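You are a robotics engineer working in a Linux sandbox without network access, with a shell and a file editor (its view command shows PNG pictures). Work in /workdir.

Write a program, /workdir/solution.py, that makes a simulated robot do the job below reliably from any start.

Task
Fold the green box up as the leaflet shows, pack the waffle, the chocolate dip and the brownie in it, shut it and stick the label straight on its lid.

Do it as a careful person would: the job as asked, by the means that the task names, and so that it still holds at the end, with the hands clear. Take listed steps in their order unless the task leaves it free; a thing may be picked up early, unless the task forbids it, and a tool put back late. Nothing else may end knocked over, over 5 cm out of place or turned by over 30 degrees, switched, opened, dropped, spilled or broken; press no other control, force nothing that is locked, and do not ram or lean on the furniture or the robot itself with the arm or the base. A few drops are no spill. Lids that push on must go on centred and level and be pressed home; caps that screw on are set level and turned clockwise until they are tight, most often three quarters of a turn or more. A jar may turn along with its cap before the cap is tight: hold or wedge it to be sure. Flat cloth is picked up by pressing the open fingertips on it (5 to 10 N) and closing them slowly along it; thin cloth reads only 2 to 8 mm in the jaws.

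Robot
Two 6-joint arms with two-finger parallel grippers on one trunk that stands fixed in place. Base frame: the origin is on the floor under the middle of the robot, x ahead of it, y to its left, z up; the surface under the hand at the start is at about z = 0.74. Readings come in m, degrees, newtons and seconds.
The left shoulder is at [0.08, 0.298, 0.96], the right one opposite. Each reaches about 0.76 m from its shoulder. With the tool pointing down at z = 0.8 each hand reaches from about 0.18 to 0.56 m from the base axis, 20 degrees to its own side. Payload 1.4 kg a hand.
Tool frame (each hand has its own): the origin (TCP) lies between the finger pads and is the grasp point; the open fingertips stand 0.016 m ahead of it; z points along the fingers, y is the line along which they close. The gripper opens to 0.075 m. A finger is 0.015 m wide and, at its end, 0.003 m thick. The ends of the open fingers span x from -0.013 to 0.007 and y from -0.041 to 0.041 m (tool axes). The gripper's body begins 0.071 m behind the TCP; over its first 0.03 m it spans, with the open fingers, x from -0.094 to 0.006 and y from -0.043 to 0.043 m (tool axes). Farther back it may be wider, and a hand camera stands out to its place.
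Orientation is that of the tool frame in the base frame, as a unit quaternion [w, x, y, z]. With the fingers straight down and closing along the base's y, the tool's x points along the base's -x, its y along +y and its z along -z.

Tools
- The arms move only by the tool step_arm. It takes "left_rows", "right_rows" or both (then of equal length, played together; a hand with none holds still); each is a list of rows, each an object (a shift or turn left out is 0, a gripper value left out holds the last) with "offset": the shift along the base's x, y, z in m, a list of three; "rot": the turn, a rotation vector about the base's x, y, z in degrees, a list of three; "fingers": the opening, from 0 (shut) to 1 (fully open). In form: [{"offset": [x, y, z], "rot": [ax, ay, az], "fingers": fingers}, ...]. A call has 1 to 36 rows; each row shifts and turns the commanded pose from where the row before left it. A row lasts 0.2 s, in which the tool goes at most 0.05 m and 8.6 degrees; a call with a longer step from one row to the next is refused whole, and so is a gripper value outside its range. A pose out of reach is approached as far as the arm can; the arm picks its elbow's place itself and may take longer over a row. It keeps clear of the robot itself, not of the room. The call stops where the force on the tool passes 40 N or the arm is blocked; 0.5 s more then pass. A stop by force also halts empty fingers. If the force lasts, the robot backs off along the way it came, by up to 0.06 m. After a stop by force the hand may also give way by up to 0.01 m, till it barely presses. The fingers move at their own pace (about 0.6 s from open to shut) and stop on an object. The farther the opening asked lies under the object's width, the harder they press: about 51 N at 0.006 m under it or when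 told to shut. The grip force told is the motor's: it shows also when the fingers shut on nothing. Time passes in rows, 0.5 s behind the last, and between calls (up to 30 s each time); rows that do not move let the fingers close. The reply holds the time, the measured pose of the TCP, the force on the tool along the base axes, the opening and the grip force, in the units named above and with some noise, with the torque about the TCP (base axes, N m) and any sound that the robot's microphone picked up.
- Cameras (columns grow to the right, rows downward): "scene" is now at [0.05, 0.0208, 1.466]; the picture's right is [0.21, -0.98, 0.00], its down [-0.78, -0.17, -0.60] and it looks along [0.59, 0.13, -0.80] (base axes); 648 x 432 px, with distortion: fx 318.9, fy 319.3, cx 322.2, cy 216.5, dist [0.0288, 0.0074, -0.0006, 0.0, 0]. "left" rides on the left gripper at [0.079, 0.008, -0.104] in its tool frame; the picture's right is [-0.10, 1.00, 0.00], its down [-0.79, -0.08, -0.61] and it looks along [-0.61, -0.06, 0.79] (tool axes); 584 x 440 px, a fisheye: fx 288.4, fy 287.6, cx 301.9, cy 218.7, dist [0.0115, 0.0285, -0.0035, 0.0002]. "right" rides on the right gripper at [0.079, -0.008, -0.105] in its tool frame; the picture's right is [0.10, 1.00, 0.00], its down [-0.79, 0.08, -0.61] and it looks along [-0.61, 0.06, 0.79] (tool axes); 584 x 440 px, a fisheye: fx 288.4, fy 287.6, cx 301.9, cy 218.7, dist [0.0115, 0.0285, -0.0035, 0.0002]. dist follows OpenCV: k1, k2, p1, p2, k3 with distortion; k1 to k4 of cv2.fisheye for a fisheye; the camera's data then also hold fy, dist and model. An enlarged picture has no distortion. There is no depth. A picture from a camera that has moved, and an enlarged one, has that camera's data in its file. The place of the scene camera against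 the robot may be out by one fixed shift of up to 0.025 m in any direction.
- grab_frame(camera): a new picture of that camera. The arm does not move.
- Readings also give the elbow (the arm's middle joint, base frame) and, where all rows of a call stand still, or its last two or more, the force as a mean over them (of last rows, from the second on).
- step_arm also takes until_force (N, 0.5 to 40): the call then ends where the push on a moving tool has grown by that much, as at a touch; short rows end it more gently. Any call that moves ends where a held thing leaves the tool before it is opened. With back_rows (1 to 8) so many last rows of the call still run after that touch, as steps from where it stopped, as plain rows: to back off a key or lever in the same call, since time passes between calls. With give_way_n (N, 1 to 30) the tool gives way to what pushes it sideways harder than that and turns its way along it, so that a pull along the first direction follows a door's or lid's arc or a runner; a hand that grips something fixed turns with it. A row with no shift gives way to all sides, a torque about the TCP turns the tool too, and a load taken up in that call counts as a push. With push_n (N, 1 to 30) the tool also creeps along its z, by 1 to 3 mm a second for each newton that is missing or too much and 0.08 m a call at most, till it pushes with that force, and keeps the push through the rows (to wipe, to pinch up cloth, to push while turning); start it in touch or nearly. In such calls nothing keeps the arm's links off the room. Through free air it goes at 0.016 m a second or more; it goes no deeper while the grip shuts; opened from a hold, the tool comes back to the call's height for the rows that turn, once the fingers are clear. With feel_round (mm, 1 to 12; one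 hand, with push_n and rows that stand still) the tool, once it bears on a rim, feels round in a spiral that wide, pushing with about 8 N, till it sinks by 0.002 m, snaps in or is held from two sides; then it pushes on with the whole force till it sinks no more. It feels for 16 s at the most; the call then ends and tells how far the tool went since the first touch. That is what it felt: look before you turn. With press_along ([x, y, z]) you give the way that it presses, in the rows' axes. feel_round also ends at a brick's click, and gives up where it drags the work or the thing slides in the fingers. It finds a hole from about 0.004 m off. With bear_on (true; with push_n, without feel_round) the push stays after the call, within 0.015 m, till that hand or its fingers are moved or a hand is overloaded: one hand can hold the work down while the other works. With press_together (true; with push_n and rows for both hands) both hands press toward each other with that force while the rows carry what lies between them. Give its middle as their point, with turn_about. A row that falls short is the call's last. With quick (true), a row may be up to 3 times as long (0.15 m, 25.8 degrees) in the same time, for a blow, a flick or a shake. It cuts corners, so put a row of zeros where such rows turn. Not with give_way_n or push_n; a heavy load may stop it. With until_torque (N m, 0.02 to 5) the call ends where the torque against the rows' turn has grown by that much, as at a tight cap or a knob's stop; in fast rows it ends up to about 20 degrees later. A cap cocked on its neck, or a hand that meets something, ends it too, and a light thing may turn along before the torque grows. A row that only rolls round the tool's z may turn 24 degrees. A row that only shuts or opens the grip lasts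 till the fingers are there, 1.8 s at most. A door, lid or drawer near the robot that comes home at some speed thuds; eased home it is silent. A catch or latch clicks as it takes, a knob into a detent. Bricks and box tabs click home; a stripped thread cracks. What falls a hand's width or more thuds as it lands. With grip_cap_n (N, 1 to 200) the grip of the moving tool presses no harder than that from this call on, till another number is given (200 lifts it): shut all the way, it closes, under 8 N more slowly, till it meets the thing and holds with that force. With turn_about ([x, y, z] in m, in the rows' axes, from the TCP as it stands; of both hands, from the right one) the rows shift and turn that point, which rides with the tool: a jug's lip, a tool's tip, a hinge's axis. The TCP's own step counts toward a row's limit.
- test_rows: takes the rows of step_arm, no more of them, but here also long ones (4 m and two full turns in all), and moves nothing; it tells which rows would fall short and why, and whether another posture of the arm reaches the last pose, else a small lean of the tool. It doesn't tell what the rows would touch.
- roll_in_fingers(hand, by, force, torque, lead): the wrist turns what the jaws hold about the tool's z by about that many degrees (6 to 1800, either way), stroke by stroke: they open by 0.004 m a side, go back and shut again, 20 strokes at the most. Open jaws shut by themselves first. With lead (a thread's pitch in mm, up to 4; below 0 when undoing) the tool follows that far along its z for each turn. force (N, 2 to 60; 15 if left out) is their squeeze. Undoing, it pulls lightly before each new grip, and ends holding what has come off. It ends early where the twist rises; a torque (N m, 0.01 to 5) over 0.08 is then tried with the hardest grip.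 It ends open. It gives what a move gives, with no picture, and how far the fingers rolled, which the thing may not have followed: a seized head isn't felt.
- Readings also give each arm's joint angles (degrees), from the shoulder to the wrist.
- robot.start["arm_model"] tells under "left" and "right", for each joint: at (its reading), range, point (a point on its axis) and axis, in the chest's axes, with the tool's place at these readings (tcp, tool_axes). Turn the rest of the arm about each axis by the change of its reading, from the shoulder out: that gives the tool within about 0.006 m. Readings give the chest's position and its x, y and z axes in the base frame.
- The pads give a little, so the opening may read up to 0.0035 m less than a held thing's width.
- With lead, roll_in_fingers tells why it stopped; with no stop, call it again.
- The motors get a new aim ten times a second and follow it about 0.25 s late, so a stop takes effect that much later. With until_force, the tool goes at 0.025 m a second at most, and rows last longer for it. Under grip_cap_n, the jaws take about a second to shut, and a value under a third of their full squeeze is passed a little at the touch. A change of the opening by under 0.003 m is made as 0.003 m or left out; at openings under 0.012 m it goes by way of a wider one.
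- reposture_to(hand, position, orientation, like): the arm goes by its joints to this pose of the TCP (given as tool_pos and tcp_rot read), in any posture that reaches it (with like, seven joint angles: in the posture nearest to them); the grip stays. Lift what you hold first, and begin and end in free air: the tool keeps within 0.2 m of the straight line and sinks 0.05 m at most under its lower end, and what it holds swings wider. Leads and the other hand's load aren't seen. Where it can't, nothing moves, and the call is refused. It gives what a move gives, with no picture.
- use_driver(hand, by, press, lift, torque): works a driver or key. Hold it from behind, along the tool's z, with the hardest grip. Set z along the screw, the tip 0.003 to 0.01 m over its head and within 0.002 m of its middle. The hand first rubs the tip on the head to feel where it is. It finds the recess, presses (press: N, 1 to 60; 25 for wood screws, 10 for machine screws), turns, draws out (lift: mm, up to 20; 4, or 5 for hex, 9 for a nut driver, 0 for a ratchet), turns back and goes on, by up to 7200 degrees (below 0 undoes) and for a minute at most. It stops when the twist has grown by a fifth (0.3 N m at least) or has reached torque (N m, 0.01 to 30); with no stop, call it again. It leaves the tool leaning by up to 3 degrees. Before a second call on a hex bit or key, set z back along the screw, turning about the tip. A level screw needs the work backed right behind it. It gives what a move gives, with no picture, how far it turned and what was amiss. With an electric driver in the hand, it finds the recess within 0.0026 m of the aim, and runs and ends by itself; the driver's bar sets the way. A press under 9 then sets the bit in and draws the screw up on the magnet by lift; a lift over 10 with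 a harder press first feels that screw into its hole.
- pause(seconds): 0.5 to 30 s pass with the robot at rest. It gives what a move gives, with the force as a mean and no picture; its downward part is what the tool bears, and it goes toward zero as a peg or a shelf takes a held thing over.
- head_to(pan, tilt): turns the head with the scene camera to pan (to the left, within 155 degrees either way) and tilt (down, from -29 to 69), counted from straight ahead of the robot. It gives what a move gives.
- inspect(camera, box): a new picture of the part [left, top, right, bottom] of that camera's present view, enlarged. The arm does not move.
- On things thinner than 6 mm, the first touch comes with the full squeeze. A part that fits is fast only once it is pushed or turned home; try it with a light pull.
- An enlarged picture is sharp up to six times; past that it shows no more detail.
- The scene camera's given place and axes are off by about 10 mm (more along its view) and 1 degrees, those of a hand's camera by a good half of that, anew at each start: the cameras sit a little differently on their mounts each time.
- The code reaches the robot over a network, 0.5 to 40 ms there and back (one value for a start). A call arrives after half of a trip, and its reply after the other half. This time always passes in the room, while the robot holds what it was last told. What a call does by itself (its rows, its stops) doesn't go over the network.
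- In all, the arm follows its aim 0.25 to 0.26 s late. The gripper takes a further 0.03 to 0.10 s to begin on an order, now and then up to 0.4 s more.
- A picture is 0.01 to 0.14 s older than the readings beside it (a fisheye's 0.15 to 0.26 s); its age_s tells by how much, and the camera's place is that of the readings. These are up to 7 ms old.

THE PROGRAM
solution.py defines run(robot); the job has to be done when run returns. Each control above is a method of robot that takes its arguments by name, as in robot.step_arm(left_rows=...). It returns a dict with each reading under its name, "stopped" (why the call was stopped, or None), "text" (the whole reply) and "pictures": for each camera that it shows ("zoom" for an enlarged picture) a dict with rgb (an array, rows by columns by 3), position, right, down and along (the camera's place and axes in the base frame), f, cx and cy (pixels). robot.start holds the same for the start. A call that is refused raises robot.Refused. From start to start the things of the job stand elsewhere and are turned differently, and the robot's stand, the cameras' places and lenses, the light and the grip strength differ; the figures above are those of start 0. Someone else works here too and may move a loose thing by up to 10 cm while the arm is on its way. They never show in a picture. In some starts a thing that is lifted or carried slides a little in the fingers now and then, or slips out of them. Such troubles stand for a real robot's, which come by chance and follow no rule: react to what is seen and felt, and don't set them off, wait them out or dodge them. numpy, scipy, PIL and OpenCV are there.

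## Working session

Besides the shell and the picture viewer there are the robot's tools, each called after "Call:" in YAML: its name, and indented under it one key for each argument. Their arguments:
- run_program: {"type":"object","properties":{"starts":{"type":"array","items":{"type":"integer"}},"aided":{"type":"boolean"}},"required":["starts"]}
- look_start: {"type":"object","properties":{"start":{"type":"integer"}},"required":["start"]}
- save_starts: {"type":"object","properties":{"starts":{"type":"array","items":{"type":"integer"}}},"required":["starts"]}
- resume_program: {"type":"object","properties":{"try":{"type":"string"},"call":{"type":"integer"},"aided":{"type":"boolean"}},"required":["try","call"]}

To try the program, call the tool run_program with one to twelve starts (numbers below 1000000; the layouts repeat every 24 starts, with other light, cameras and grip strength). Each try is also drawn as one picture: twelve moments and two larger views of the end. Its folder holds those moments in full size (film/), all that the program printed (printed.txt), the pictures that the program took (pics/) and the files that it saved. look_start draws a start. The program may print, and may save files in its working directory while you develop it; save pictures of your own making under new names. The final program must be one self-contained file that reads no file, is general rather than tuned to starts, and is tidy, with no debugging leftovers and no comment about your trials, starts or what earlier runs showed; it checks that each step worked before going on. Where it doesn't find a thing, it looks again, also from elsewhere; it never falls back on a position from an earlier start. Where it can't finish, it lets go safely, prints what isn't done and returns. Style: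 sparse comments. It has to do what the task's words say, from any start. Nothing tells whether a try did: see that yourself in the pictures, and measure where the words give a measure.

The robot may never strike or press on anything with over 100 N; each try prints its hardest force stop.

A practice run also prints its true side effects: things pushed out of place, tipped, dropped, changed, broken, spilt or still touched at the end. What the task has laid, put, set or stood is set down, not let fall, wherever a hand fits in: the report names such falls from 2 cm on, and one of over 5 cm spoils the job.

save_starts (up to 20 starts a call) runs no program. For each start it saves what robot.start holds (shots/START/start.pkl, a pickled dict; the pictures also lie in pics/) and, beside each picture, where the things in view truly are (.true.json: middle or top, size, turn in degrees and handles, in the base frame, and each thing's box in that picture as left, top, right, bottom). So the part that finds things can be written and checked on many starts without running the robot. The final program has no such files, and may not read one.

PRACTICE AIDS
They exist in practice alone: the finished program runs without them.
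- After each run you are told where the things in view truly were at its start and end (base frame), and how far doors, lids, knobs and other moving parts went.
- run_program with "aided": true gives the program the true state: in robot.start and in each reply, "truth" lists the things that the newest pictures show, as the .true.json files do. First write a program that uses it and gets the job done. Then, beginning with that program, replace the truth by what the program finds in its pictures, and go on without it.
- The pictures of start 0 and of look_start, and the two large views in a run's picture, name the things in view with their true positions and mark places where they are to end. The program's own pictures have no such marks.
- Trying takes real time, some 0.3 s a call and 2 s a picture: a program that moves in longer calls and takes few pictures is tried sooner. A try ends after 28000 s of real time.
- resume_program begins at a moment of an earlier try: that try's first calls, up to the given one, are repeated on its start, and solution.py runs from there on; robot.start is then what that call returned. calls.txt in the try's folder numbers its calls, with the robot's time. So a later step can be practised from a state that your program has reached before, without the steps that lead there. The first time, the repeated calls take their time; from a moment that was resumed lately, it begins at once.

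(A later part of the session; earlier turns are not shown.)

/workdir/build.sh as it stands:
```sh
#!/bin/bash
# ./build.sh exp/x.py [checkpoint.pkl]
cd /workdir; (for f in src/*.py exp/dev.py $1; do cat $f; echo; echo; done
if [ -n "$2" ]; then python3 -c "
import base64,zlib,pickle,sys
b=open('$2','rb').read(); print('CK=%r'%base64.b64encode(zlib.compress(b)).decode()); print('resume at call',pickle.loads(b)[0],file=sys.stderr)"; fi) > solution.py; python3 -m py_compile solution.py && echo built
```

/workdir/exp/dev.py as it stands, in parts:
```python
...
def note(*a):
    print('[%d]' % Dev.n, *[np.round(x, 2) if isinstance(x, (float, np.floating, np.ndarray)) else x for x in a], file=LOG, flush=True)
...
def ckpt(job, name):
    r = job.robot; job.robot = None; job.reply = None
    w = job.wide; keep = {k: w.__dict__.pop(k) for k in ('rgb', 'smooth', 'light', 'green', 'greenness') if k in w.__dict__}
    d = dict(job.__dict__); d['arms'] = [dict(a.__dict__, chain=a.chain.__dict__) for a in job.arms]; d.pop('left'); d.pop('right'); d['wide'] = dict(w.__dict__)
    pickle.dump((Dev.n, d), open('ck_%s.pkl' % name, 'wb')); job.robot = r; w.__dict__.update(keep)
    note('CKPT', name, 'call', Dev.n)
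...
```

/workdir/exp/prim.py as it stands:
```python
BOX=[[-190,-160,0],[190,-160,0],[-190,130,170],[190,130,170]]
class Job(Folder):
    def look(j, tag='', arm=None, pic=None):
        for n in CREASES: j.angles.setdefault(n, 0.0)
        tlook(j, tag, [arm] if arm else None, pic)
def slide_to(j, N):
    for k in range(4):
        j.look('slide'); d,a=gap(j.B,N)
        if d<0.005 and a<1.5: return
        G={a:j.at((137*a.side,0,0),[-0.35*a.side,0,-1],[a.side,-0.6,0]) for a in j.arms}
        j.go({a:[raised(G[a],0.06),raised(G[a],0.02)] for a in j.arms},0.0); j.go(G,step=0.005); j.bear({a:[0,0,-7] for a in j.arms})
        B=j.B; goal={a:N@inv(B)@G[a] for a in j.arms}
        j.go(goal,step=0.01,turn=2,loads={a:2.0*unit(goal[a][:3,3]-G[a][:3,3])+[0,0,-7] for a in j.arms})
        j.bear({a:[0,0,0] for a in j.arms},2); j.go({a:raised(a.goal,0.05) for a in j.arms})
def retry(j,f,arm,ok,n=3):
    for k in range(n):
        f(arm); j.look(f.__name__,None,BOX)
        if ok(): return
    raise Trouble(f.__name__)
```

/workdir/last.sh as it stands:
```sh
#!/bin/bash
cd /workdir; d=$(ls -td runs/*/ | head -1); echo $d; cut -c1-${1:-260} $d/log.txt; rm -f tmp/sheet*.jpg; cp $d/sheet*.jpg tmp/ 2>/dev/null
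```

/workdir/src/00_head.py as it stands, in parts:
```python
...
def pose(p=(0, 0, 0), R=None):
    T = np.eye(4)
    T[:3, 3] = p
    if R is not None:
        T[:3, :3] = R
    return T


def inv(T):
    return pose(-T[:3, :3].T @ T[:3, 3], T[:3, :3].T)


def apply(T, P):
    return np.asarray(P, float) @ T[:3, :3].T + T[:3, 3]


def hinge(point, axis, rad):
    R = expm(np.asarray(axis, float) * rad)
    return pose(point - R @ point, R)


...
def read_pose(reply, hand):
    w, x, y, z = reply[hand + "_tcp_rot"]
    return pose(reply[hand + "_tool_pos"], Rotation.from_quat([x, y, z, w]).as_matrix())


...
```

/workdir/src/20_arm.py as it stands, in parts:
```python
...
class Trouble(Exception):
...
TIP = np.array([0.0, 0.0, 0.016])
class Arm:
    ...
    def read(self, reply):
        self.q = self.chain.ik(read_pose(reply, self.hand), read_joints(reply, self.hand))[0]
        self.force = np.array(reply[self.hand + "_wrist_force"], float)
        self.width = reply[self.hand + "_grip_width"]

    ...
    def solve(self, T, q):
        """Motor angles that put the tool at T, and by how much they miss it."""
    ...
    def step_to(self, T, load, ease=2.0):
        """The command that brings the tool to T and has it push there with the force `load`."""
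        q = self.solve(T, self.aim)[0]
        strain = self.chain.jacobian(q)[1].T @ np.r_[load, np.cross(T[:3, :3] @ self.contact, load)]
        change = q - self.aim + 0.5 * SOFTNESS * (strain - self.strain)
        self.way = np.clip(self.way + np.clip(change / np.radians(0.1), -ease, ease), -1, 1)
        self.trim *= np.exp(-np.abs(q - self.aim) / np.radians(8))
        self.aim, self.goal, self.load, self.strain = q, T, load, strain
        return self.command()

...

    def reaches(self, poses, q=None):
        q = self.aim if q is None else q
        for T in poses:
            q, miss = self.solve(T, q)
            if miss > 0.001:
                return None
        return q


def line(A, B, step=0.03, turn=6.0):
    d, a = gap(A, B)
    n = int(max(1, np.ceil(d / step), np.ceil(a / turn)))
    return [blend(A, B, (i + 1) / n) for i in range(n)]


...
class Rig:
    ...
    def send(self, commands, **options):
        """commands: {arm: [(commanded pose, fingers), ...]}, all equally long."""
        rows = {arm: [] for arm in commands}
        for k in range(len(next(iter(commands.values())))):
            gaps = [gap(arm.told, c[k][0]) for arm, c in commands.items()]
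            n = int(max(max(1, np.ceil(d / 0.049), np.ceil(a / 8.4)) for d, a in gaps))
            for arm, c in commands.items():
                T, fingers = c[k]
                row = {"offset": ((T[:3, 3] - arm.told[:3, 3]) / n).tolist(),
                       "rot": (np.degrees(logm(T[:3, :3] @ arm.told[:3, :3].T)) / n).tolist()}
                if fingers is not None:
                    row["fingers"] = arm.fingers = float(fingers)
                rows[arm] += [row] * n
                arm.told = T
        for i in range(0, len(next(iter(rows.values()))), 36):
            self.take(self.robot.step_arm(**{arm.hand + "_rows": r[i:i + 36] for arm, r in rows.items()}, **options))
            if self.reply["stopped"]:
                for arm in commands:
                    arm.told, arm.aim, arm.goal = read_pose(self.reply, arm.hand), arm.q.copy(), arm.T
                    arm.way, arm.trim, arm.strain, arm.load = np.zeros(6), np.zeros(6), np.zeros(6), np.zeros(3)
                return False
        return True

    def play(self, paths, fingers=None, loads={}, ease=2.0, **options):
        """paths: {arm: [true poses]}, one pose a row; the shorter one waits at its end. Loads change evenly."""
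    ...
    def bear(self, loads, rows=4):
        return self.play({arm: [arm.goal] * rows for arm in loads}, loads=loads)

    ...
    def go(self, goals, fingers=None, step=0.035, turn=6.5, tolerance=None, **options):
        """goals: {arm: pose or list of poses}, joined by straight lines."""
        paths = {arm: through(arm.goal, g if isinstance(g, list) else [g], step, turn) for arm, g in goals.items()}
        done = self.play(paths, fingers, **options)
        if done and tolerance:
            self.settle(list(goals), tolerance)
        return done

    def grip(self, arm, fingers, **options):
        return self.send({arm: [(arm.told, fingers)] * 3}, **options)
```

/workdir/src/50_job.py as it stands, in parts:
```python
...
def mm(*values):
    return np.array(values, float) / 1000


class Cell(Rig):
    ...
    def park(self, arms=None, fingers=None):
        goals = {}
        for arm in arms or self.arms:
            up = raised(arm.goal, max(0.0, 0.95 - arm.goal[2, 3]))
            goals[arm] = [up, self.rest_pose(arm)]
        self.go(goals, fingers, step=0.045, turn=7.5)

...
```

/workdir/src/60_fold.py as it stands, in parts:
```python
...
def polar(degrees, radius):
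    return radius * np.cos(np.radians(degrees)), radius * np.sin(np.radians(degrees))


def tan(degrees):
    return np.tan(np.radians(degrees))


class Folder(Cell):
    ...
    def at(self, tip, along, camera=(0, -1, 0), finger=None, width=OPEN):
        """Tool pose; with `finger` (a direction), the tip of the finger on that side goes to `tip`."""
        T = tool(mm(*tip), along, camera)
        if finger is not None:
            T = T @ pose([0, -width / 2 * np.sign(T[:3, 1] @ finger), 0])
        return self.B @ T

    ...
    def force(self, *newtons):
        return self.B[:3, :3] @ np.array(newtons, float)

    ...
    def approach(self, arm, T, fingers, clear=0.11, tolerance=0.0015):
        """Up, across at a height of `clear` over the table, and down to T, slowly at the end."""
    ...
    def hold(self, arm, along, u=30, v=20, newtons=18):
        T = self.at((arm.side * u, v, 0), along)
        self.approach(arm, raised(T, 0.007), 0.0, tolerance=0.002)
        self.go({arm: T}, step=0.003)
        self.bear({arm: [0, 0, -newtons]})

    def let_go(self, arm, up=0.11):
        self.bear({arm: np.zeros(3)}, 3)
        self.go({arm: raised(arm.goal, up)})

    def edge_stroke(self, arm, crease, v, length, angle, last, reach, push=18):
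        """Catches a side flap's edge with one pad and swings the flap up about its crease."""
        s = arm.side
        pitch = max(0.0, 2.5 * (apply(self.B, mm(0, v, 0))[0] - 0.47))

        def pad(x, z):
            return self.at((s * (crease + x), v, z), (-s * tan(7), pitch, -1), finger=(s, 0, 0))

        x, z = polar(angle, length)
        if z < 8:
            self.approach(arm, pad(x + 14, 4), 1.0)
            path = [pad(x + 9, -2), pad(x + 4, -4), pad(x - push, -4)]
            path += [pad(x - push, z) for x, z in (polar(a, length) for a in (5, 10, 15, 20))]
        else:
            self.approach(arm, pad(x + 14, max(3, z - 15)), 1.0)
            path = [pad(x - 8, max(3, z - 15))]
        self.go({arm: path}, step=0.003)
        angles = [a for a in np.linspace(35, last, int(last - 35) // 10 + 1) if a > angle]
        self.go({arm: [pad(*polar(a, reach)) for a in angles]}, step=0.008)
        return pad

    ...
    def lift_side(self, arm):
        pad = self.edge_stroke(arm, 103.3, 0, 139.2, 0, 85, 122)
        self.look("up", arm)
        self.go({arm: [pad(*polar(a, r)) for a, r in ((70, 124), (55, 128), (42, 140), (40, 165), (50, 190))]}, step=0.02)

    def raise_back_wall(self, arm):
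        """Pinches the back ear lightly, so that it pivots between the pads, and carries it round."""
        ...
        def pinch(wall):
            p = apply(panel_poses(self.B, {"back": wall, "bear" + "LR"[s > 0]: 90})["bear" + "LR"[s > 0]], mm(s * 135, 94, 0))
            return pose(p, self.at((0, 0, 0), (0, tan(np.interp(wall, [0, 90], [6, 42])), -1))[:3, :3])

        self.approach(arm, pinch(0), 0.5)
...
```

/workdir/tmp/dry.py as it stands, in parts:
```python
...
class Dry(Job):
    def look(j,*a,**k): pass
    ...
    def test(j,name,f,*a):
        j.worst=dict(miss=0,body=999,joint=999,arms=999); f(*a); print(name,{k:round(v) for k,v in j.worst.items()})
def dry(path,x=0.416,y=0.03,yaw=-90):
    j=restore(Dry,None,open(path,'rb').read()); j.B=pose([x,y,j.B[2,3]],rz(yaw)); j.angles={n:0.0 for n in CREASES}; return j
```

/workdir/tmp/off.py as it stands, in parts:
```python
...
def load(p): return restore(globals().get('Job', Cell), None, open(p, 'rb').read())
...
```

```bash
cd /workdir && ./last.sh
```

```text
runs/032_start0/
[42] toff [-4.2  0.3  0. ]
[42] slide box [0.432, 0.085, 0.741] -76 tilt 0 |  
[49] slide box [0.424, 0.043, 0.742] -85 tilt 0 |  
[56] slide box [0.423, 0.037, 0.742] -86 tilt 0 |  
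[63] slide box [0.423, 0.035, 0.742] -87 tilt 0 |  
[70] CKPT placed call 70
[74] held box [0.423, 0.035, 0.741] -87 tilt 0 |  
[80] flat box [0.423, 0.035, 0.741] -87 tilt 0 | beL=172 l tip [-21.5  86.8   8.5] err [-0.5  2.8  0.3] F [1. 0. 8.] w75
[82] crease_back_ear box [0.423, 0.035, 0.741] -87 tilt 0 | beL=92 
[88] lift_front_ear box [0.423, 0.035, 0.741] -87 tilt 0 | feL=4 
[94] lift_front_ear box [0.423, 0.035, 0.741] -87 tilt 0 | feL=15 
[103] lift_front_wall box [0.423, 0.035, 0.741] -87 tilt 0 | F=23 feL=29 
[106] flatten_front_ear box [0.423, 0.035, 0.741] -87 tilt 0 | F=17 feL=10 
[106] CKPT wall20 call 106
[117] flat box [0.424, 0.035, 0.741] -87 tilt 0 | F=152 feL=-41 beL=92 tL=1 feR=-40 beR=1 l tip [-37.1 -16.9  23.8] err [ 2.9 -5.1 11.2] F [ 2. -7. 26.] w0
[120] overbend_front_wall box [0.424, 0.035, 0.741] -87 tilt 0 | F=81 feL=-34 beL=92 feR=-34 beR=1 
[128] flat box [0.424, 0.035, 0.741] -87 tilt 0 | F=161 feL=-78 beL=92 tL=1 feR=-78 beR=1 l tip [-35.3  -4.6  18.3] err [4.7 6.5 5.7] F [ 3. -4. 19.] w0
[131] overbend_front_wall box [0.424, 0.035, 0.741] -87 tilt 0 | F=88 feL=-38 beL=92 feR=-38 beR=1 
[131] CKPT wall90 call 131
[141] flat box [0.423, 0.035, 0.741] -87 tilt 0 | F=82 feL=172 beL=92 tL=1 feR=-38 beR=1 l tip [-60.2 -52.5   6.8] err [-3.2  4.9 -3.2] F [-0.  6. -1.] w0
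[143] crease_front_ear box [0.423, 0.035, 0.741] -87 tilt 0 | F=82 feL=91 beL=92 tL=1 feR=-38 beR=1 
[143] CKPT earL call 143
[148] up box [0.423, 0.035, 0.741] -87 tilt 0 | F=82 feL=91 oL=73 tL=8 iL=8 feR=-38 beR=1 l tip [-86.3   3.4 129.2] err [-9.6  3.4  3.1] F [-3. -4. -1.] w75
[150] lift_side box [0.423, 0.035, 0.741] -87 tilt 0 | F=82 feL=91 beL=92 tL=1 iL=1 feR=-38 beR=1 
[150] CKPT sideL call 150
[158] held box [0.424, 0.035, 0.741] -87 tilt 0 | F=82 feL=91 beL=92 oL=32 tL=1 iL=1 feR=-38 beR=1 
[167] flat box [0.425, 0.035, 0.741] -87 tilt 0 | F=82 feL=91 beL=92 oL=32 tL=1 beR=1 wR=1 r tip [34.1 66.1  2.8] err [ 13.4 -17.6  -5.5] F [ 1. -3.  8.] w75
[169] crease_back_ear box [0.425, 0.035, 0.741] -87 tilt 0 | F=82 feL=91 beL=92 oL=32 tL=1 beR=1 wR=1 
[170] STOPPED stopped in row 8 (right hand): the force on the tool passed its limit at 40 N (the readings are from after the stop); the commanded pose is now the measured one
[170] TEXT ['stops so far: 1, the hardest at 40 N', 'stopped in row 8 (right hand): the force on the tool passed its limit at 40 N (the readings are from after the stop); the commanded pose is now the measured one']
[171] TEXT ['stops so far: 1, the hardest at 40 N']
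[172] TEXT ['stops so far: 1, the hardest at 40 N']
[173] TEXT ['stops so far: 1, the hardest at 40 N']
[174] flat box [0.432, 0.039, 0.741] -82 tilt 0 | F=82 feL=91 beL=92 oL=32 tL=1 beR=1 r tip [43.2 52.1  2.3] err [ 11.9 -22.3  -6. ] F [ 2. -2.  9.] w75
[175] TEXT ['stops so far: 1, the hardest at 40 N']
[176] crease_back_ear box [0.432, 0.039, 0.741] -82 tilt 0 | F=82 feL=91 beL=92 oL=32 tL=1 feR=-38 beR=1 
[177] TEXT ['stops so far: 1, the hardest at 40 N']
[178] TEXT ['stops so far: 1, the hardest at 40 N']
[179] TEXT ['stops so far: 1, the hardest at 40 N']
[180] TEXT ['stops so far: 1, the hardest at 40 N']
[181] TEXT ['stops so far: 1, the hardest at 40 N']
[182] TEXT ['stops so far: 1, the hardest at 40 N']
[183] TEXT ['stops so far: 1, the hardest at 40 N']
[184] TEXT ['stops so far: 1, the hardest at 40 N']
[185] flat box [0.432, 0.042, 0.742] -82 tilt 0 | F=82 feL=91 beL=92 oL=32 tL=1 r tip [37.9 55.1  3.3] err [ 13.4 -27.9  -4.9] F [-1.  3. 10.] w75
[186] TEXT ['stops so far: 1, the hardest at 40 N']
[187] crease_back_ear box [0.432, 0.042, 0.741] -82 tilt 0 | F=82 feL=91 beL=92 oL=32 tL=1 feR=-38 
[187] Traceback (most recent call last):
  File "solution.py", line 952, in run
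    experiment(job)
    ~~~~~~~~~~^^^^^
  File "solution.py", line 1022, in experiment
    retry(j,j.crease_back_ear,R,lambda:A['bearR']>85)
    ~~~~~^^^^^^^^^^^^^^^^^^^^^^^^^^^^^^^^^^^^^^^^^^^^
  File "solution.py", line 1007, in retry
    raise Trouble(f.__name__)
<run_path>.Trouble: crease_back_ear

[187] CKPT end call 187
```

View /workdir/tmp/sheet0.jpg

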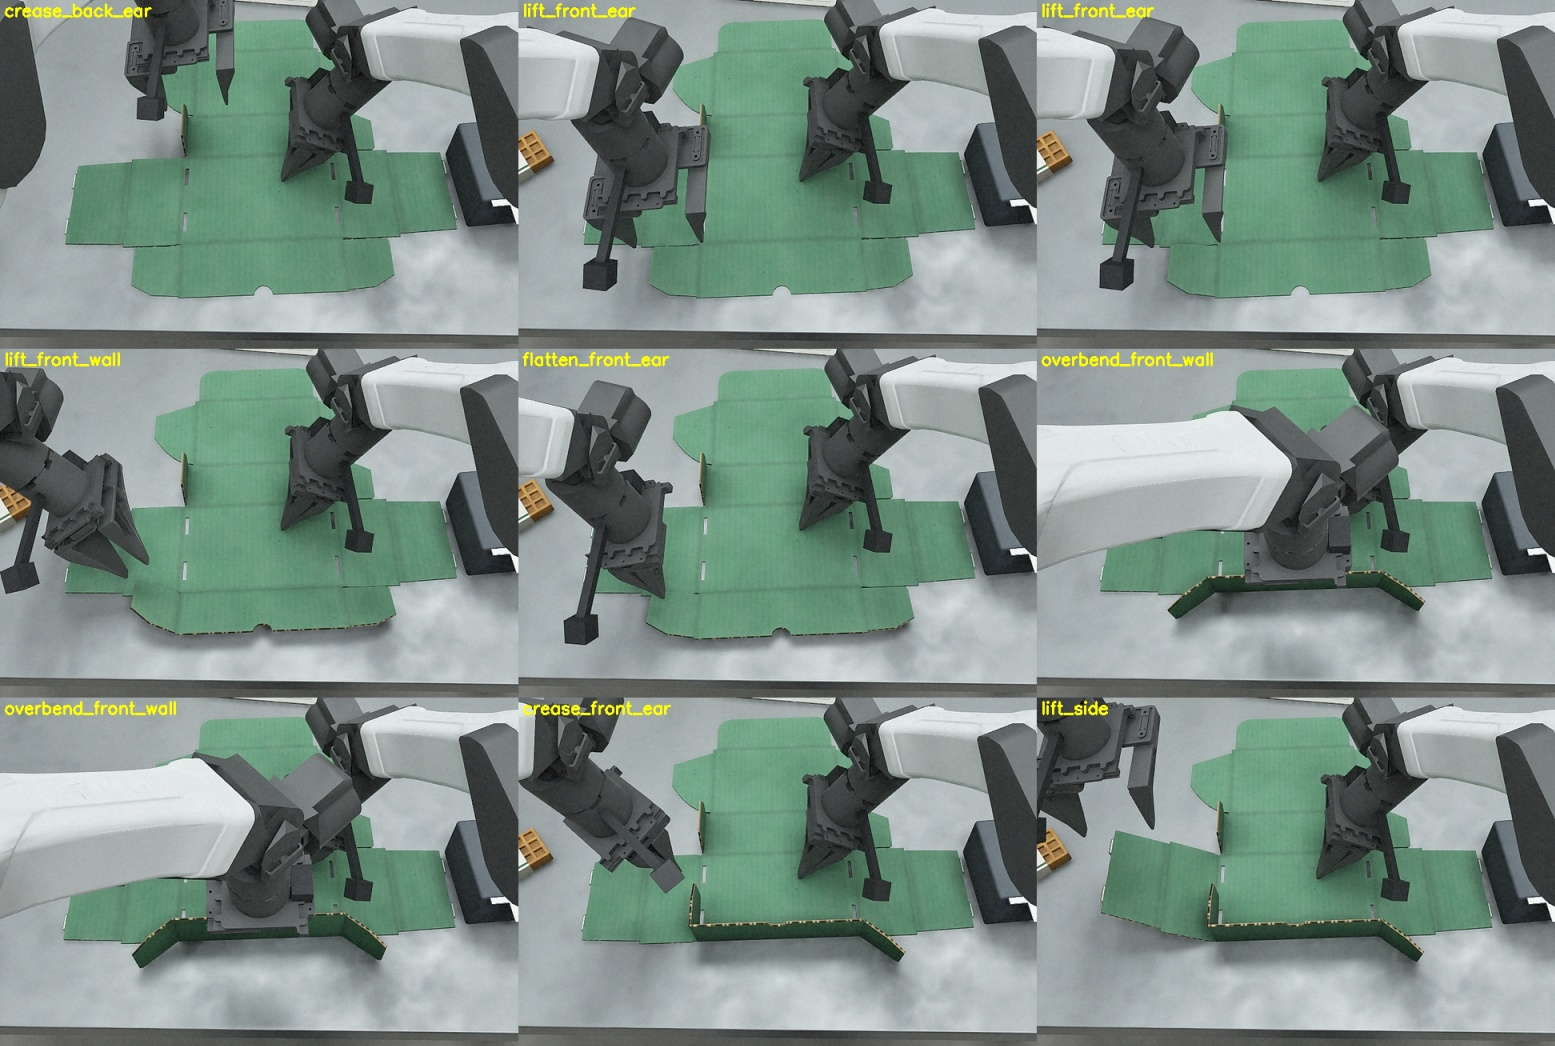

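View /workdir/runs/032_start0/film.png

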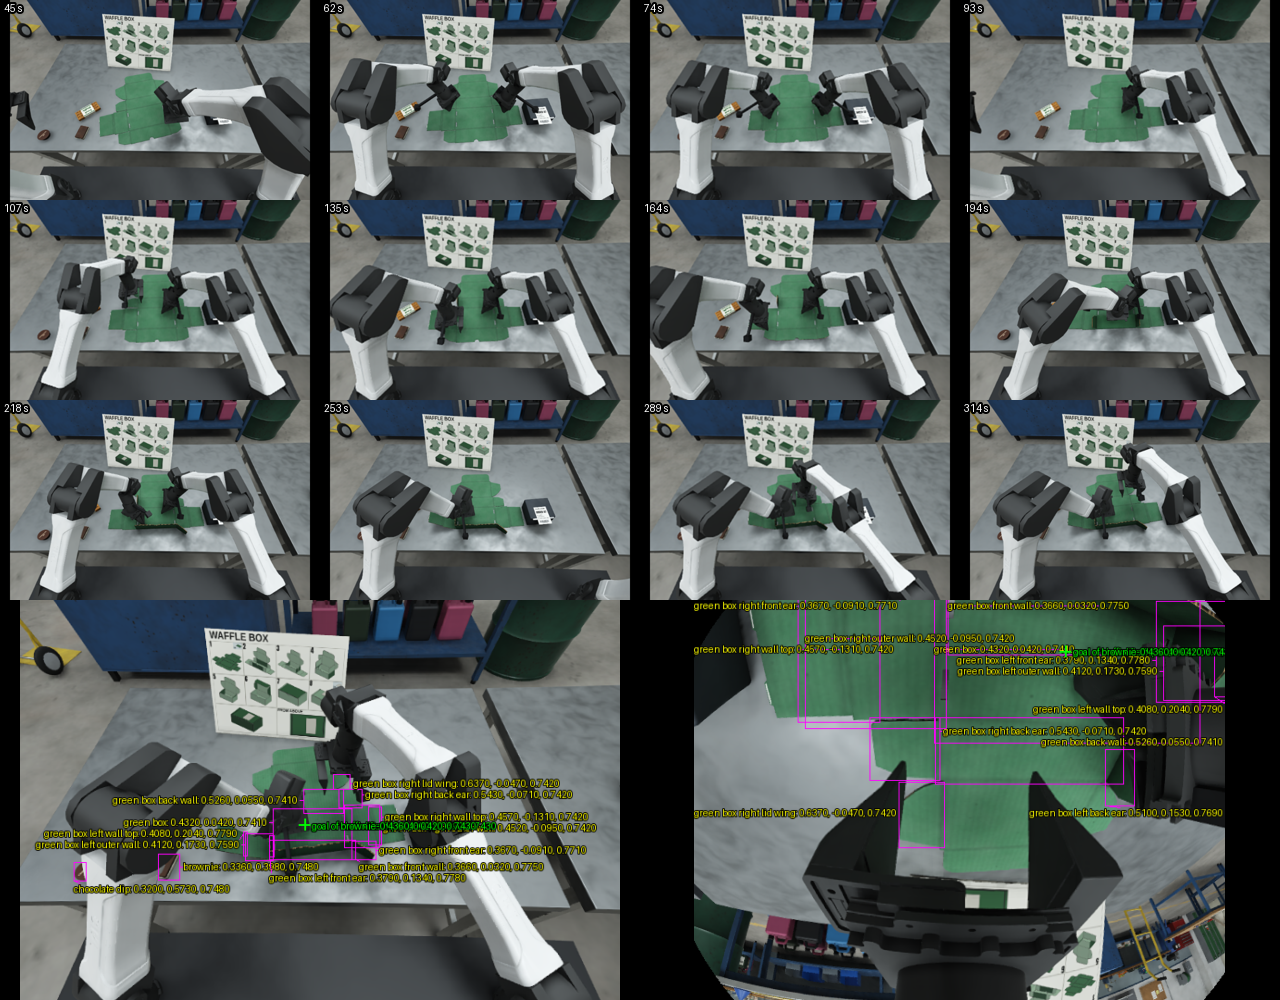

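```bash
cd /workdir && ls tmp/sheet* && cat tmp/dry.py && cat tmp/off.py && cat tmp/r2.py
```

```text
tmp/sheet0.jpg
tmp/sheet1.jpg
# dry run of primitives: reach + arm gaps
exec(open('/workdir/tmp/off.py').read())
class Dry(Job):
    def look(j,*a,**k): pass
    def settle(j,*a,**k): pass
    def send(j,commands,**o):
        for k in range(len(next(iter(commands.values())))):
            for arm,c in commands.items():
                arm.told=c[k][0]; arm.q,m=arm.chain.ik(arm.told,arm.q)
                j.worst['miss']=max(j.worst['miss'],m*1000); j.worst['body']=min(j.worst['body'],body_gap(arm,arm.q))
                j.worst['joint']=min(j.worst['joint'],np.degrees(np.minimum(arm.q-arm.chain.low,arm.chain.high-arm.q)[1:].min()))
            j.worst['arms']=min(j.worst['arms'],arms_gap(j.left,j.left.q,j.right,j.right.q))
        return True
    def test(j,name,f,*a):
        j.worst=dict(miss=0,body=999,joint=999,arms=999); f(*a); print(name,{k:round(v) for k,v in j.worst.items()})
def dry(path,x=0.416,y=0.03,yaw=-90):
    j=restore(Dry,None,open(path,'rb').read()); j.B=pose([x,y,j.B[2,3]],rz(yaw)); j.angles={n:0.0 for n in CREASES}; return j
# offline helpers: exec(open('tmp/off.py').read())
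import glob, pickle, os, sys
os.chdir('/workdir/tmp')
for f in sorted(glob.glob('/workdir/src/*.py')) + ['/workdir/exp/dev.py', '/workdir/exp/prim.py']: exec(open(f).read())
os.chdir('/workdir')
def load(p): return restore(globals().get('Job', Cell), None, open(p, 'rb').read())
def boxpts(x0, x1, y0, y1, z0, z1, d=8):
    g = np.stack(np.meshgrid(*[np.linspace(a, b, max(2, int((b - a) / d) + 1)) for a, b in ((x0, x1), (y0, y1), (z0, z1))]), -1).reshape(-1, 3)
    return g[np.any((g == g.min(0)) | (g == g.max(0)), 1)]
def hand_parts(h):
    parts = {}
    for s, n in ((-1, 'f-'), (1, 'f+')):
        P = []
        for z in np.arange(16, -72, -3.0):
            b = 16 - z; x0 = -1 - b * 0.9; t = 3 + 0.25 * b
            for x in np.linspace(x0, 7, int((7 - x0) / 4) + 2):
                P += [(x, s * h, z), (x, s * min(h + t, max(43, h + 3.5)), z)]
        parts[n] = np.array(P)
    parts['body'] = np.r_[boxpts(-94, 6, -43, 43, -101, -71), boxpts(-78, -8, -35, 35, -200, -101)]
    parts['cam'] = np.r_[boxpts(66, 94, -22, 22, -120, -92, 6), np.linspace([0, 0, -135], [75, 0, -112], 14)]
    return {k: v / 1000 for k, v in parts.items()}
def seg_dist(P, a, b):
    t = np.clip((P - a) @ (b - a) / max((b - a) @ (b - a), 1e-12), 0, 1); return np.linalg.norm(P - a - t[:, None] * (b - a), axis=1)
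def panel_dist(P, T, outline):
    Q = apply(inv(T), P); z = np.abs(Q[:, 2] + CARD / 2)
    e = np.min([seg_dist(Q[:, :2], a[:2], b[:2]) for a, b in zip(outline, np.roll(outline, -1, 0))], 0)
    return np.hypot(z, np.where(inside(outline, Q), 0, e)) - CARD / 2
def clearance(T, h, B, angles, limit=12, skip=()):
    out = []; poses = panel_poses(B, angles)
    for n, P in hand_parts(h).items():
        P = apply(T, P); d = (P[:, 2].min() - TABLE) * 1000
        if d < limit: out.append('%s/table %.0f' % (n, d))
        for k, (_, _, _, o) in PANELS.items():
            if k in skip or apply(poses[k], o)[:, 2].max() < TABLE + 0.004: continue
            d = panel_dist(P, poses[k], o).min() * 1000
            if d < limit: out.append('%s/%s %.0f' % (n, k, d))
    return ', '.join(out)
def reach(arm, T, q=None):
    q, miss = arm.solve(T, arm.aim if q is None else q)
    m = np.degrees(np.minimum(q - arm.chain.low, arm.chain.high - q))
    return q, ('OK ' if miss < 0.001 else 'MISS%.0f ' % (miss * 1000)) + 'j%d:%.0f' % (m[3:].argmin() + 4, m[3:].min())
def draw(B, angles, hands, size=300, scale=0.75, centre=(0, 20, 90)):
    ims = []
    for ax in (np.array([[1, 0, 0], [0, 0, -1]]), np.array([[0, 1, 0], [0, 0, -1]]), np.array([[1, 0, 0], [0, -1, 0]])):
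        im = np.full((size, int(size * 1.4), 3), 255, np.uint8)
        px = lambda P: np.round((apply(inv(B), P) * 1000 - centre) @ ax.T * scale + [size * 0.7, size / 2]).astype(np.int32)
        for k, T in panel_poses(B, angles).items(): cv2.polylines(im, [px(apply(T, PANELS[k][3]))], True, (0, 140, 0))
        for c, (T, h) in zip(((200, 0, 0), (0, 0, 200)), hands):
            for n, P in hand_parts(h).items(): cv2.polylines(im, [cv2.convexHull(px(apply(T, P)))], True, c)
        ims.append(im)
    return np.hstack(ims)
HP=np.array([(0,0,0),(3,38,12),(3,-38,12),(-45,0,-86),(-85,35,-86),(-85,-35,-86),(0,35,-86),(0,-35,-86),(79,0,-104),(-44,0,-140),(40,0,-120)])/1000
GRP=np.array([0,1,1,2,3,3,4,4,5,6,7,8,9,10])
def spheres(arm,q):
    T,P,A=arm.chain.frames(q); return np.r_[apply(T,HP),P[[3,4]],[(P[3]*3+P[2])/4]]
def body_gap(arm,q):
    S=spheres(arm,q)*1000; r=np.array([-58,-54,1,-31,-33,-39,-35,-53,-25,-19,-5])[GRP]
    f=lambda dx,dz: np.where((dx>0)|(dz>0),np.hypot(np.maximum(dx,0),np.maximum(dz,0)),np.maximum(dx,dz))
    return (np.minimum(f(S[:,0]-224,S[:,2]-911),f(np.hypot(S[:,0]-65,np.abs(S[:,1])-300)-118,S[:,2]-1064))-r).min()
def arms_gap(L,ql,R,qr):
    r=np.array([17,5,15,16,8,14,31,10,34,46,51])[GRP]
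    return (np.linalg.norm(spheres(L,ql)[:,None]-spheres(R,qr)[None],axis=-1)*1000-r[:,None]-r[None]).min()
def reach(arm, T, q=None):
    q, miss = arm.solve(T, arm.aim if q is None else q)
    m = np.degrees(np.minimum(q - arm.chain.low, arm.chain.high - q)); b = body_gap(arm, q)
    return q, ('OK ' if miss < 0.001 else 'MISS%.0f ' % (miss * 1000)) + 'j%d:%.0f' % (m[1:].argmin() + 2, m[1:].min()) + (' BODY%.0f' % b if b < 40 else '')
def overhang(T,h,P,normal):
    "how far the finger (z<65) sticks out along `normal` (box frame) beyond its tip"
    Q=apply(inv(P)@T,np.r_[hand_parts(h)['f-'],hand_parts(h)['f+']])*1000; d=Q@normal
    return d[(Q[:,2]>45)&(Q[:,2]<63)].max()-d[Q[:,2]<Q[:,2].min()+6].max()
exec(open('/workdir/tmp/dry.py').read())
j=dry('runs/006_start0/ck_cal.pkl'); L,R=j.arms; A=j.angles
j.test('hold',j.hold,R,(-0.55,0,-1))
for f in (j.crease_back_ear,j.lift_front_ear,j.lift_front_wall): j.test(f.__name__,f,L)
A['front']=23
for f in (j.flatten_front_ear,j.overbend_front_wall): j.test(f.__name__,f,L)
A['front']=90; A['fearL']=A['fearR']=-40
for f in (j.crease_front_ear,j.lift_side): j.test(f.__name__,f,L)
print(clearance(R.goal,0,j.B,{'front':165}),'|',clearance(R.goal,0,j.B,{'front':120}))
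j.let_go(R); j.park([R]); j.test('hold',j.hold,L,(0.3,0.65,-1),20,20)
print(clearance(L.goal,0,j.B,{'front':90,'back':90,'fearL':92,'bearL':92,'outerL':45},25))
for f in (j.crease_back_ear,j.crease_front_ear,j.raise_back_wall): j.test(f.__name__,f,R)
print(clearance(R.goal,1,j.B,{'front':90,'back':90,'fearR':92,'bearR':90},25))
```

```bash
cd /workdir && cat > tmp/r3.py <<'E'
exec(open('/workdir/tmp/off.py').read())
M=pickle.load(open('runs/032_start0/moves.pkl','rb'))
j=load('runs/032_start0/ck_sideL.pkl')
print(np.degrees(j.right.chain.low),np.degrees(j.right.chain.high))
for h,told,got,q,F,Tq,aim,way in M[-32:]:
    print(h[0],np.round(apply(inv(j.B)@told,TIP)*1000),np.round(apply(inv(j.B)@got,TIP)*1000),np.degrees(q),np.degrees(aim),F)
E
python3 tmp/r3.py; sed -n 150,175p runs/032_start0/calls.txt | cut -c1-200
```

```text
[-148.  -88.    2.  -88.    2. -118.] [173. 118. 175.  88. 178. 118.]
l [-70.   5. 126.] [-79.   8. 133.] [21.6 36.2 77.2 62.1 84.4 24.6] [21.9 36.2 78.1 60.7 81.9 24.6] [-4.5, 3.0, -0.9]
l [-179.    9.  164.] [-182.   13.  155.] [ 6.8 28.4 84.5 63.3 81.1  9.7] [ 6.9 28.2 85.4 63.4 81.3  9.5] [0.4, 0.5, -1.6]
r [19. 39. 19.] [26. 29.  5.] [27.2 60.5 70.2 35.4 62.3 25.8] [27.4 60.2 70.2 35.8 63.9 25.5] [-0.7, -0.4, -1.4]
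r [ 25.  29. 129.] [ 26.  31. 117.] [27.2 50.2 63.1 51.8 62.5 25.7] [27.3 50.1 63.  53.1 63.9 25.5] [0.5, -0.7, -0.9]
r [ 505. -206.  229.] [ 499. -205.  228.] [-40.7   4.4  98.9  76.9  89.8 -15.8] [-40.6   4.   98.7  76.8  89.9 -16.4] [-1.6, 1.7, -1.8]
l [-13.  19.   4.] [-11.  22.  16.] [ 31.6  33.9 120.1 -10.7  94.3  37.6] [ 31.5  34.4 120.1 -12.1  94.1  37.5] [0.1, 0.0, 1.6]
l [-11.  22.   3.] [-9. 25. 14.] [ 31.6  34.6 120.1 -12.2  94.3  37.8] [ 31.5  34.4 120.1 -12.1  94.1  37.5] [-0.3, 0.5, 2.1]
l [-12.  21.  -4.] [-7. 26. 11.] [ 31.7  35.2 120.2 -13.4  94.4  37.9] [ 31.5  35.7 120.2 -13.5  94.1  37.5] [-0.8, 1.0, 3.4]
l [-62. -45. -70.] [-9. 23.  6.] [ 31.8  35.7 122.3 -16.8  94.3  37.6] [ 31.5  35.7 120.2 -13.5  94.1  37.5] [-8.0, 4.6, 28.0]
r [130.  87.   1.] [131.  94.  16.] [21.5 66.6 48.6 56.3 84.8 18.1] [21.2 67.3 47.5 57.  85.  17.8] [-0.1, 1.1, 1.1]
r [135.  88.  -0.] [134.  90.   6.] [21.2 68.3 47.7 57.1 84.8 18.1] [21.2 67.3 47.5 57.  85.  17.8] [-6.3, -2.0, 0.3]
r [132. 100.  23.] [135.  91.   7.] [21.1 68.1 47.6 57.2 84.7 18.1] [21.2 67.3 47.5 57.  85.  17.8] [1.7, 0.7, -1.4]
r [131. 103.  31.] [134.  95.  12.] [21.1 68.  46.7 57.3 84.7 18.1] [21.2 67.3 47.5 57.  85.  17.8] [2.2, 0.7, -2.2]
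r [133.  96.  27.] [135.  91.  15.] [21.1 66.7 48.4 57.3 84.7 18.1] [21.2 67.3 47.5 57.  85.  17.8] [3.9, 1.4, -1.2]
r [96. 99. 44.] [102.  96.  28.] [24.6 70.7 37.5 63.  85.8 21.6] [24.9 71.4 35.9 64.3 85.4 21.4] [1.0, 0.5, -0.7]
r [32. 73. -1.] [33. 75. 13.] [31.9 79.  24.5 67.4 86.6 29. ] [32.1 79.8 22.7 67.8 86.4 28.7] [-0.9, -1.2, 1.0]
r [ 41.  60. -27.] [34. 75.  7.] [32.  79.4 24.8 66.8 86.9 29. ] [32.1 79.8 22.7 67.8 86.4 28.7] [-2.5, -1.3, 7.8]
r [ 85.  81. 105.] [83. 85. 97.] [26.6 68.4 26.4 75.6 85.5 23.4] [26.7 68.2 26.9 75.8 85.7 23.5] [3.1, 1.7, -0.4]
r [ 184.  -64. -181.] [153.  49.   5.] [20.6 69.8 46.3 67.7 84.9 17.7] [ 21.2 118.    2.   88.   84.9  17.8] [1.2, 0.3, 4.6]
r [96. 98. 42.] [102.  91.  20.] [24.9 71.5 37.7 63.1 86.6 21.9] [24.8 71.2 36.3 64.  85.4 21.6] [1.6, 0.1, -1.7]
r [31. 74. -1.] [34. 72.  8.] [32.1 82.2 18.9 71.  86.8 28.9] [32.1 82.1 17.9 70.2 86.4 28.9] [-1.2, -1.3, 1.6]
r [ 41.  61. -27.] [34. 72.  7.] [32.2 82.  19.7 70.5 87.1 29.1] [32.1 82.1 17.9 70.2 86.4 28.9] [-1.7, -1.8, 9.4]
r [ 78.  86. 107.] [77. 83. 96.] [27.5 71.5 20.4 78.6 85.1 19.4] [27.4 73.1 17.9 79.7 85.2 19.3] [2.4, 1.6, 1.0]
r [123. 107.   1.] [126. 111.  13.] [21.7 77.7 27.1 67.1 84.6 13.6] [22.  77.8 26.4 67.2 84.7 14. ] [1.7, 0.8, 0.4]
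r [120. 106.   3.] [123. 108.   8.] [22.1 77.7 28.1 66.4 84.6 13.6] [22.  77.8 26.4 67.2 84.7 14. ] [-3.6, -1.5, 0.7]
r [119. 109.   9.] [121. 113.  15.] [22.1 78.3 25.1 67.7 84.6 13.6] [22.  77.8 26.4 67.2 84.7 14. ] [1.6, 0.7, 0.6]
r [117. 114.  21.] [123. 108.   7.] [22.1 78.3 27.1 67.  84.6 13.6] [22.  77.8 26.4 67.2 84.7 14. ] [0.9, 0.6, -1.2]
r [115. 121.  32.] [120. 115.  17.] [22.1 77.5 26.3 66.7 84.6 13.6] [22.  77.8 26.4 67.2 84.7 14. ] [5.3, 1.5, -1.1]
r [ 89. 103.  36.] [95. 96. 20.] [25.8 74.2 32.3 65.  86.5 17.8] [25.6 74.8 29.1 66.4 85.2 17.6] [5.9, 2.8, -0.2]
r [23. 79.  6.] [23. 79. 16.] [33.  76.8 28.2 63.2 86.6 25. ] [32.9 77.6 27.3 64.2 86.3 24.9] [-0.3, -0.6, 1.7]
r [ 37.  58. -28.] [25. 76.  8.] [33.1 77.1 29.3 62.7 86.9 25. ] [32.9 77.6 27.3 64.2 86.3 24.9] [3.2, 1.4, 10.2]
r [ 75.  86. 107.] [74. 83. 90.] [28.  68.3 28.2 73.4 85.6 19.2] [27.8 68.4 27.3 74.  85.4 19.1] [4.9, 3.1, -0.3]
150 239.8 s inspect
151 241.1 s step_arm
152 242.5 s step_arm
153 245.9 s step_arm
154 249.7 s step_arm
155 250.6 s step_arm
156 251.8 s step_arm
157 253.3 s step_arm
158 253.4 s grab_frame
159 259.0 s step_arm
160 259.9 s step_arm
161 260.9 s step_arm
162 261.9 s step_arm
163 262.8 s step_arm
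164 267.8 s step_arm
165 271.5 s step_arm
166 273.0 s step_arm
167 273.0 s grab_frame
168 275.6 s step_arm
169 275.7 s inspect
170 277.9 s step_arm
171 285.5 s step_arm
172 289.5 s step_arm
173 290.9 s step_arm
174 290.9 s grab_frame
175 293.8 s step_arm
```

View /workdir/tmp/sheet1.jpg

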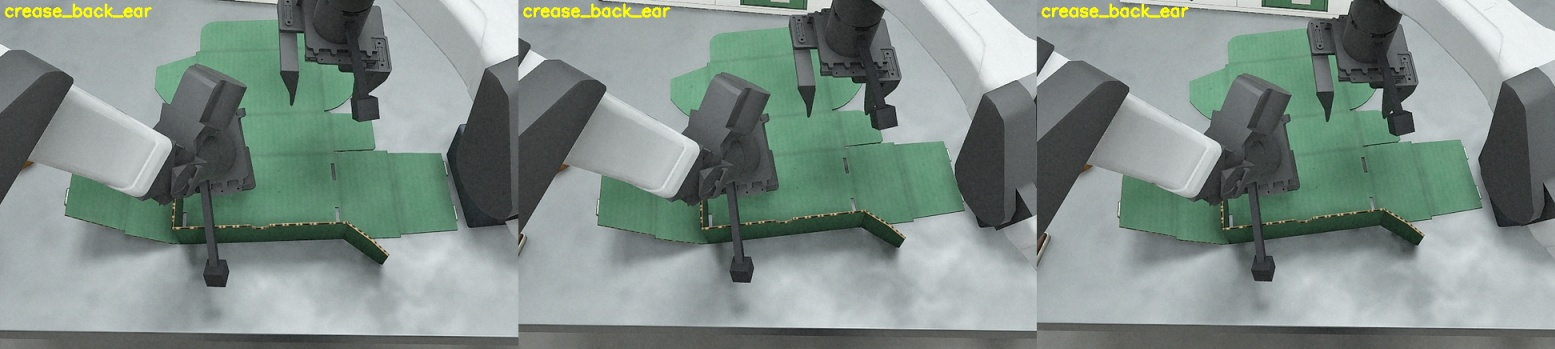

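```bash
cd /workdir
python3 - <<'E'
import re
p='src/20_arm.py'; s=open(p).read()
s=s.replace('''        q = self.solve(T, self.aim)[0]
        strain =''','''        q, miss = self.solve(T, self.aim)
        if miss > 0.01:
            raise Trouble("a place is out of the %s arm's reach" % self.hand)
        strain =''')
s=s.replace('''    def reaches(self, poses, q=None):''','''    def eased(self, T, axis):
        """T, leaned about this axis through the fingertips as far as it takes to keep the elbow bent."""
        tip, start = apply(T, TIP), np.r_[self.aim[0], 0.9, 1.3, 0.7, self.aim[4:]]
        for lean in range(0, 40, 2):
            leaned = hinge(tip, axis, np.radians(lean)) @ T
            q, miss = self.solve(leaned, start)
            if miss < 0.001 and q[2] > np.radians(50):
                break
        return leaned

    def restart(self, reply):
        """After a stop the robot aims at where the arm is."""
        self.told, self.aim = read_pose(reply, self.hand), self.q.copy()
        self.way, self.trim, self.strain, self.load = np.zeros(6), np.zeros(6), np.zeros(6), np.zeros(3)
        self.goal = self.T

    def reaches(self, poses, q=None):''')
s=s.replace('''                for arm in commands:
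                    arm.told, arm.aim, arm.goal = read_pose(self.reply, arm.hand), arm.q.copy(), arm.T
                    arm.way, arm.trim, arm.strain, arm.load = np.zeros(6), np.zeros(6), np.zeros(6), np.zeros(3)
                return False
''','''                holding = {arm: (arm.goal, arm.load) for arm in self.arms if arm not in commands}
                for arm in self.arms:
                    arm.restart(self.reply)
                for arm, (T, load) in holding.items():
                    self.play({arm: [T] * 3}, loads={arm: load})
                return False
''')
open(p,'w').write(s)
p='src/60_fold.py'; s=open(p).read()
s=s.replace('''        pitch = max(0.0, 2.5 * (apply(self.B, mm(0, v, 0))[0] - 0.47))

        def pad(x, z):
            return self.at((s * (crease + x), v, z), (-s * tan(7), pitch, -1), finger=(s, 0, 0))
''','''
        def pad(x, z):
            return arm.eased(self.at((s * (crease + x), v, z), (-s * tan(7), 0, -1), finger=(s, 0, 0)), self.B[:3, 0])
''')
s=s.replace("self.edge_stroke(arm, 103.3, 0, 139.2, 0, 85, 122)","self.edge_stroke(arm, 103.3, 0, 139.2, self.angles[\"outer\" + \"LR\"[arm.side > 0]], 98, 122)")
s=s.replace('''            return pose(p, self.at((0, 0, 0), (0, tan(np.interp(wall, [0, 90], [6, 42])), -1))[:3, :3])
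''','''            return pose(p, self.at((0, 0, 0), (0, tan(np.interp(wall, [0, 90], [15, 42])), -1))[:3, :3])
''')
s+='''        self.bear({arm: [0, 0, -18]})

    def roll_side(self, arm):
        """One fingertip pushes the side up and over; the other then backs the outer wall while the jaws close."""
        s = arm.side

        def tip(a, z, lean, width):
            return self.at((s * a, -5, z), (-s * tan(lean), tan(25), -1), finger=(-s, 0, 0), width=width / 1000)

        def run(stations, load):
            path, widths = [], []
            for station in stations:
                part = line(path[-1] if path else arm.goal, tip(*station), 0.008, 3.0)
                widths += list(np.linspace(widths[-1] if widths else arm.fingers, station[3] / 75, len(part) + 1)[1:])
                path += part
            self.play({arm: path}, widths, {arm: self.force(s * load[0], 0, load[1])})

        def about(centre, radius, angle):
            return np.add(centre, polar(angle, radius))

        first = self.angles["outer" + "LR"[s > 0]]
        a, z = about((103.3, 0), 139.2, first)
        self.approach(arm, tip(a + 16, z - 22, 30, 0), 0.0, clear=0.16, tolerance=None)
        run([(*about((108, 0), 117, w), 30, np.interp(w, [55, 90], [0, 58])) for w in np.linspace(first + 5, 90, 6)], (-1.5, 0))
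        self.look("up", arm, BOX)
        run([(*about((103, 68), 49, w), 30, 58) for w in (105, 120, 135)], (-3, -3))
        self.look("135", arm, BOX)
        run([(*about((103, 70), 48, w), 30, 58) for w in (150, 165, 180)], (0, -4))
        self.look("180", arm, BOX)
        for turn, lean in ((200, 20), (220, 10), (240, 3)):
            a, z = about((97, 68), 46, turn)
            run([(a, z, lean, (105 - a) / np.cos(np.radians(lean)))], (0, -3))
            self.look("%d" % turn, arm, BOX)
        self.play({arm: line(arm.goal, tip(100, 21, 0, 0), 0.004)}, 0.0, {arm: np.zeros(3)}, grip_cap_n=30)
        self.grip(arm, 0.0)
        self.look("shut", arm, BOX)
        self.grip(arm, 0.4)
        self.go({arm: arm.goal @ pose([0, 0, -0.075])})
'''
open(p,'w').write(s)
E
cat > exp/f2.py <<'E'
def experiment(j):
    L,R=j.arms; A=j.angles; j.look()
    j.let_go(R); j.park([R]); j.hold(L,(0.3,0.65,-1),20,20); j.look('held')
    retry(j,j.crease_back_ear,R,lambda:A['bearR']>85)
    retry(j,j.crease_front_ear,R,lambda:A['fearR']>86,2); ckpt(j,'earR')
    j.raise_back_wall(R); j.look('back',R,BOX); ckpt(j,'back')
    j.bear({L:np.zeros(3)},3); j.go({L:[L.goal@pose([0,0,-0.12])]}); j.look('free',R,BOX); ckpt(j,'free')
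    j.roll_side(L); j.look('end',L,BOX); note(j.heard)
E
cat > tmp/r2.py <<'E'
exec(open('/workdir/tmp/dry.py').read())
j=dry('runs/032_start0/ck_sideL.pkl',0.42,0.035,-87); L,R=j.arms; A=j.angles
A.update(front=85,fearR=-38,fearL=91,bearL=92,outerL=32)
j.worst=dict(miss=0,body=999,joint=999,arms=999)
j.let_go(R); j.park([R]); j.test('hold',j.hold,L,(0.3,0.65,-1),20,20)
for f in (j.crease_back_ear,j.crease_front_ear,j.raise_back_wall): j.test(f.__name__,f,R)
j.bear({L:np.zeros(3)},3); j.test('out',j.go,{L:[L.goal@pose([0,0,-0.12])]})
j.test('roll',j.roll_side,L)
E
time python3 tmp/r2.py
```

```text
hold {'miss': 0, 'body': 69, 'joint': 24, 'arms': 487}
crease_back_ear {'miss': 0, 'body': 89, 'joint': 11, 'arms': 46}
crease_front_ear {'miss': 0, 'body': 50, 'joint': 17, 'arms': 35}
raise_back_wall {'miss': 0, 'body': 87, 'joint': 21, 'arms': 69}
out {'miss': 0, 'body': 58, 'joint': 43, 'arms': 54}
roll {'miss': 0, 'body': 76, 'joint': 45, 'arms': 56}
real	0m2.844s
user	0m2.890s
sys	0m0.086s
```

```bash
cd /workdir && ./build.sh "exp/prim.py exp/f2.py" runs/032_start0/ck_sideL.pkl; head -3 runs/032_start0/calls.txt; sed -n 148,152p runs/032_start0/calls.txt
```

```text
built
1 1.2 s head_to
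2 3.0 s step_arm
3 3.0 s grab_frame
148 237.1 s grab_frame
149 239.7 s step_arm
150 239.8 s inspect
151 241.1 s step_arm
152 242.5 s step_armresume at call 150
```

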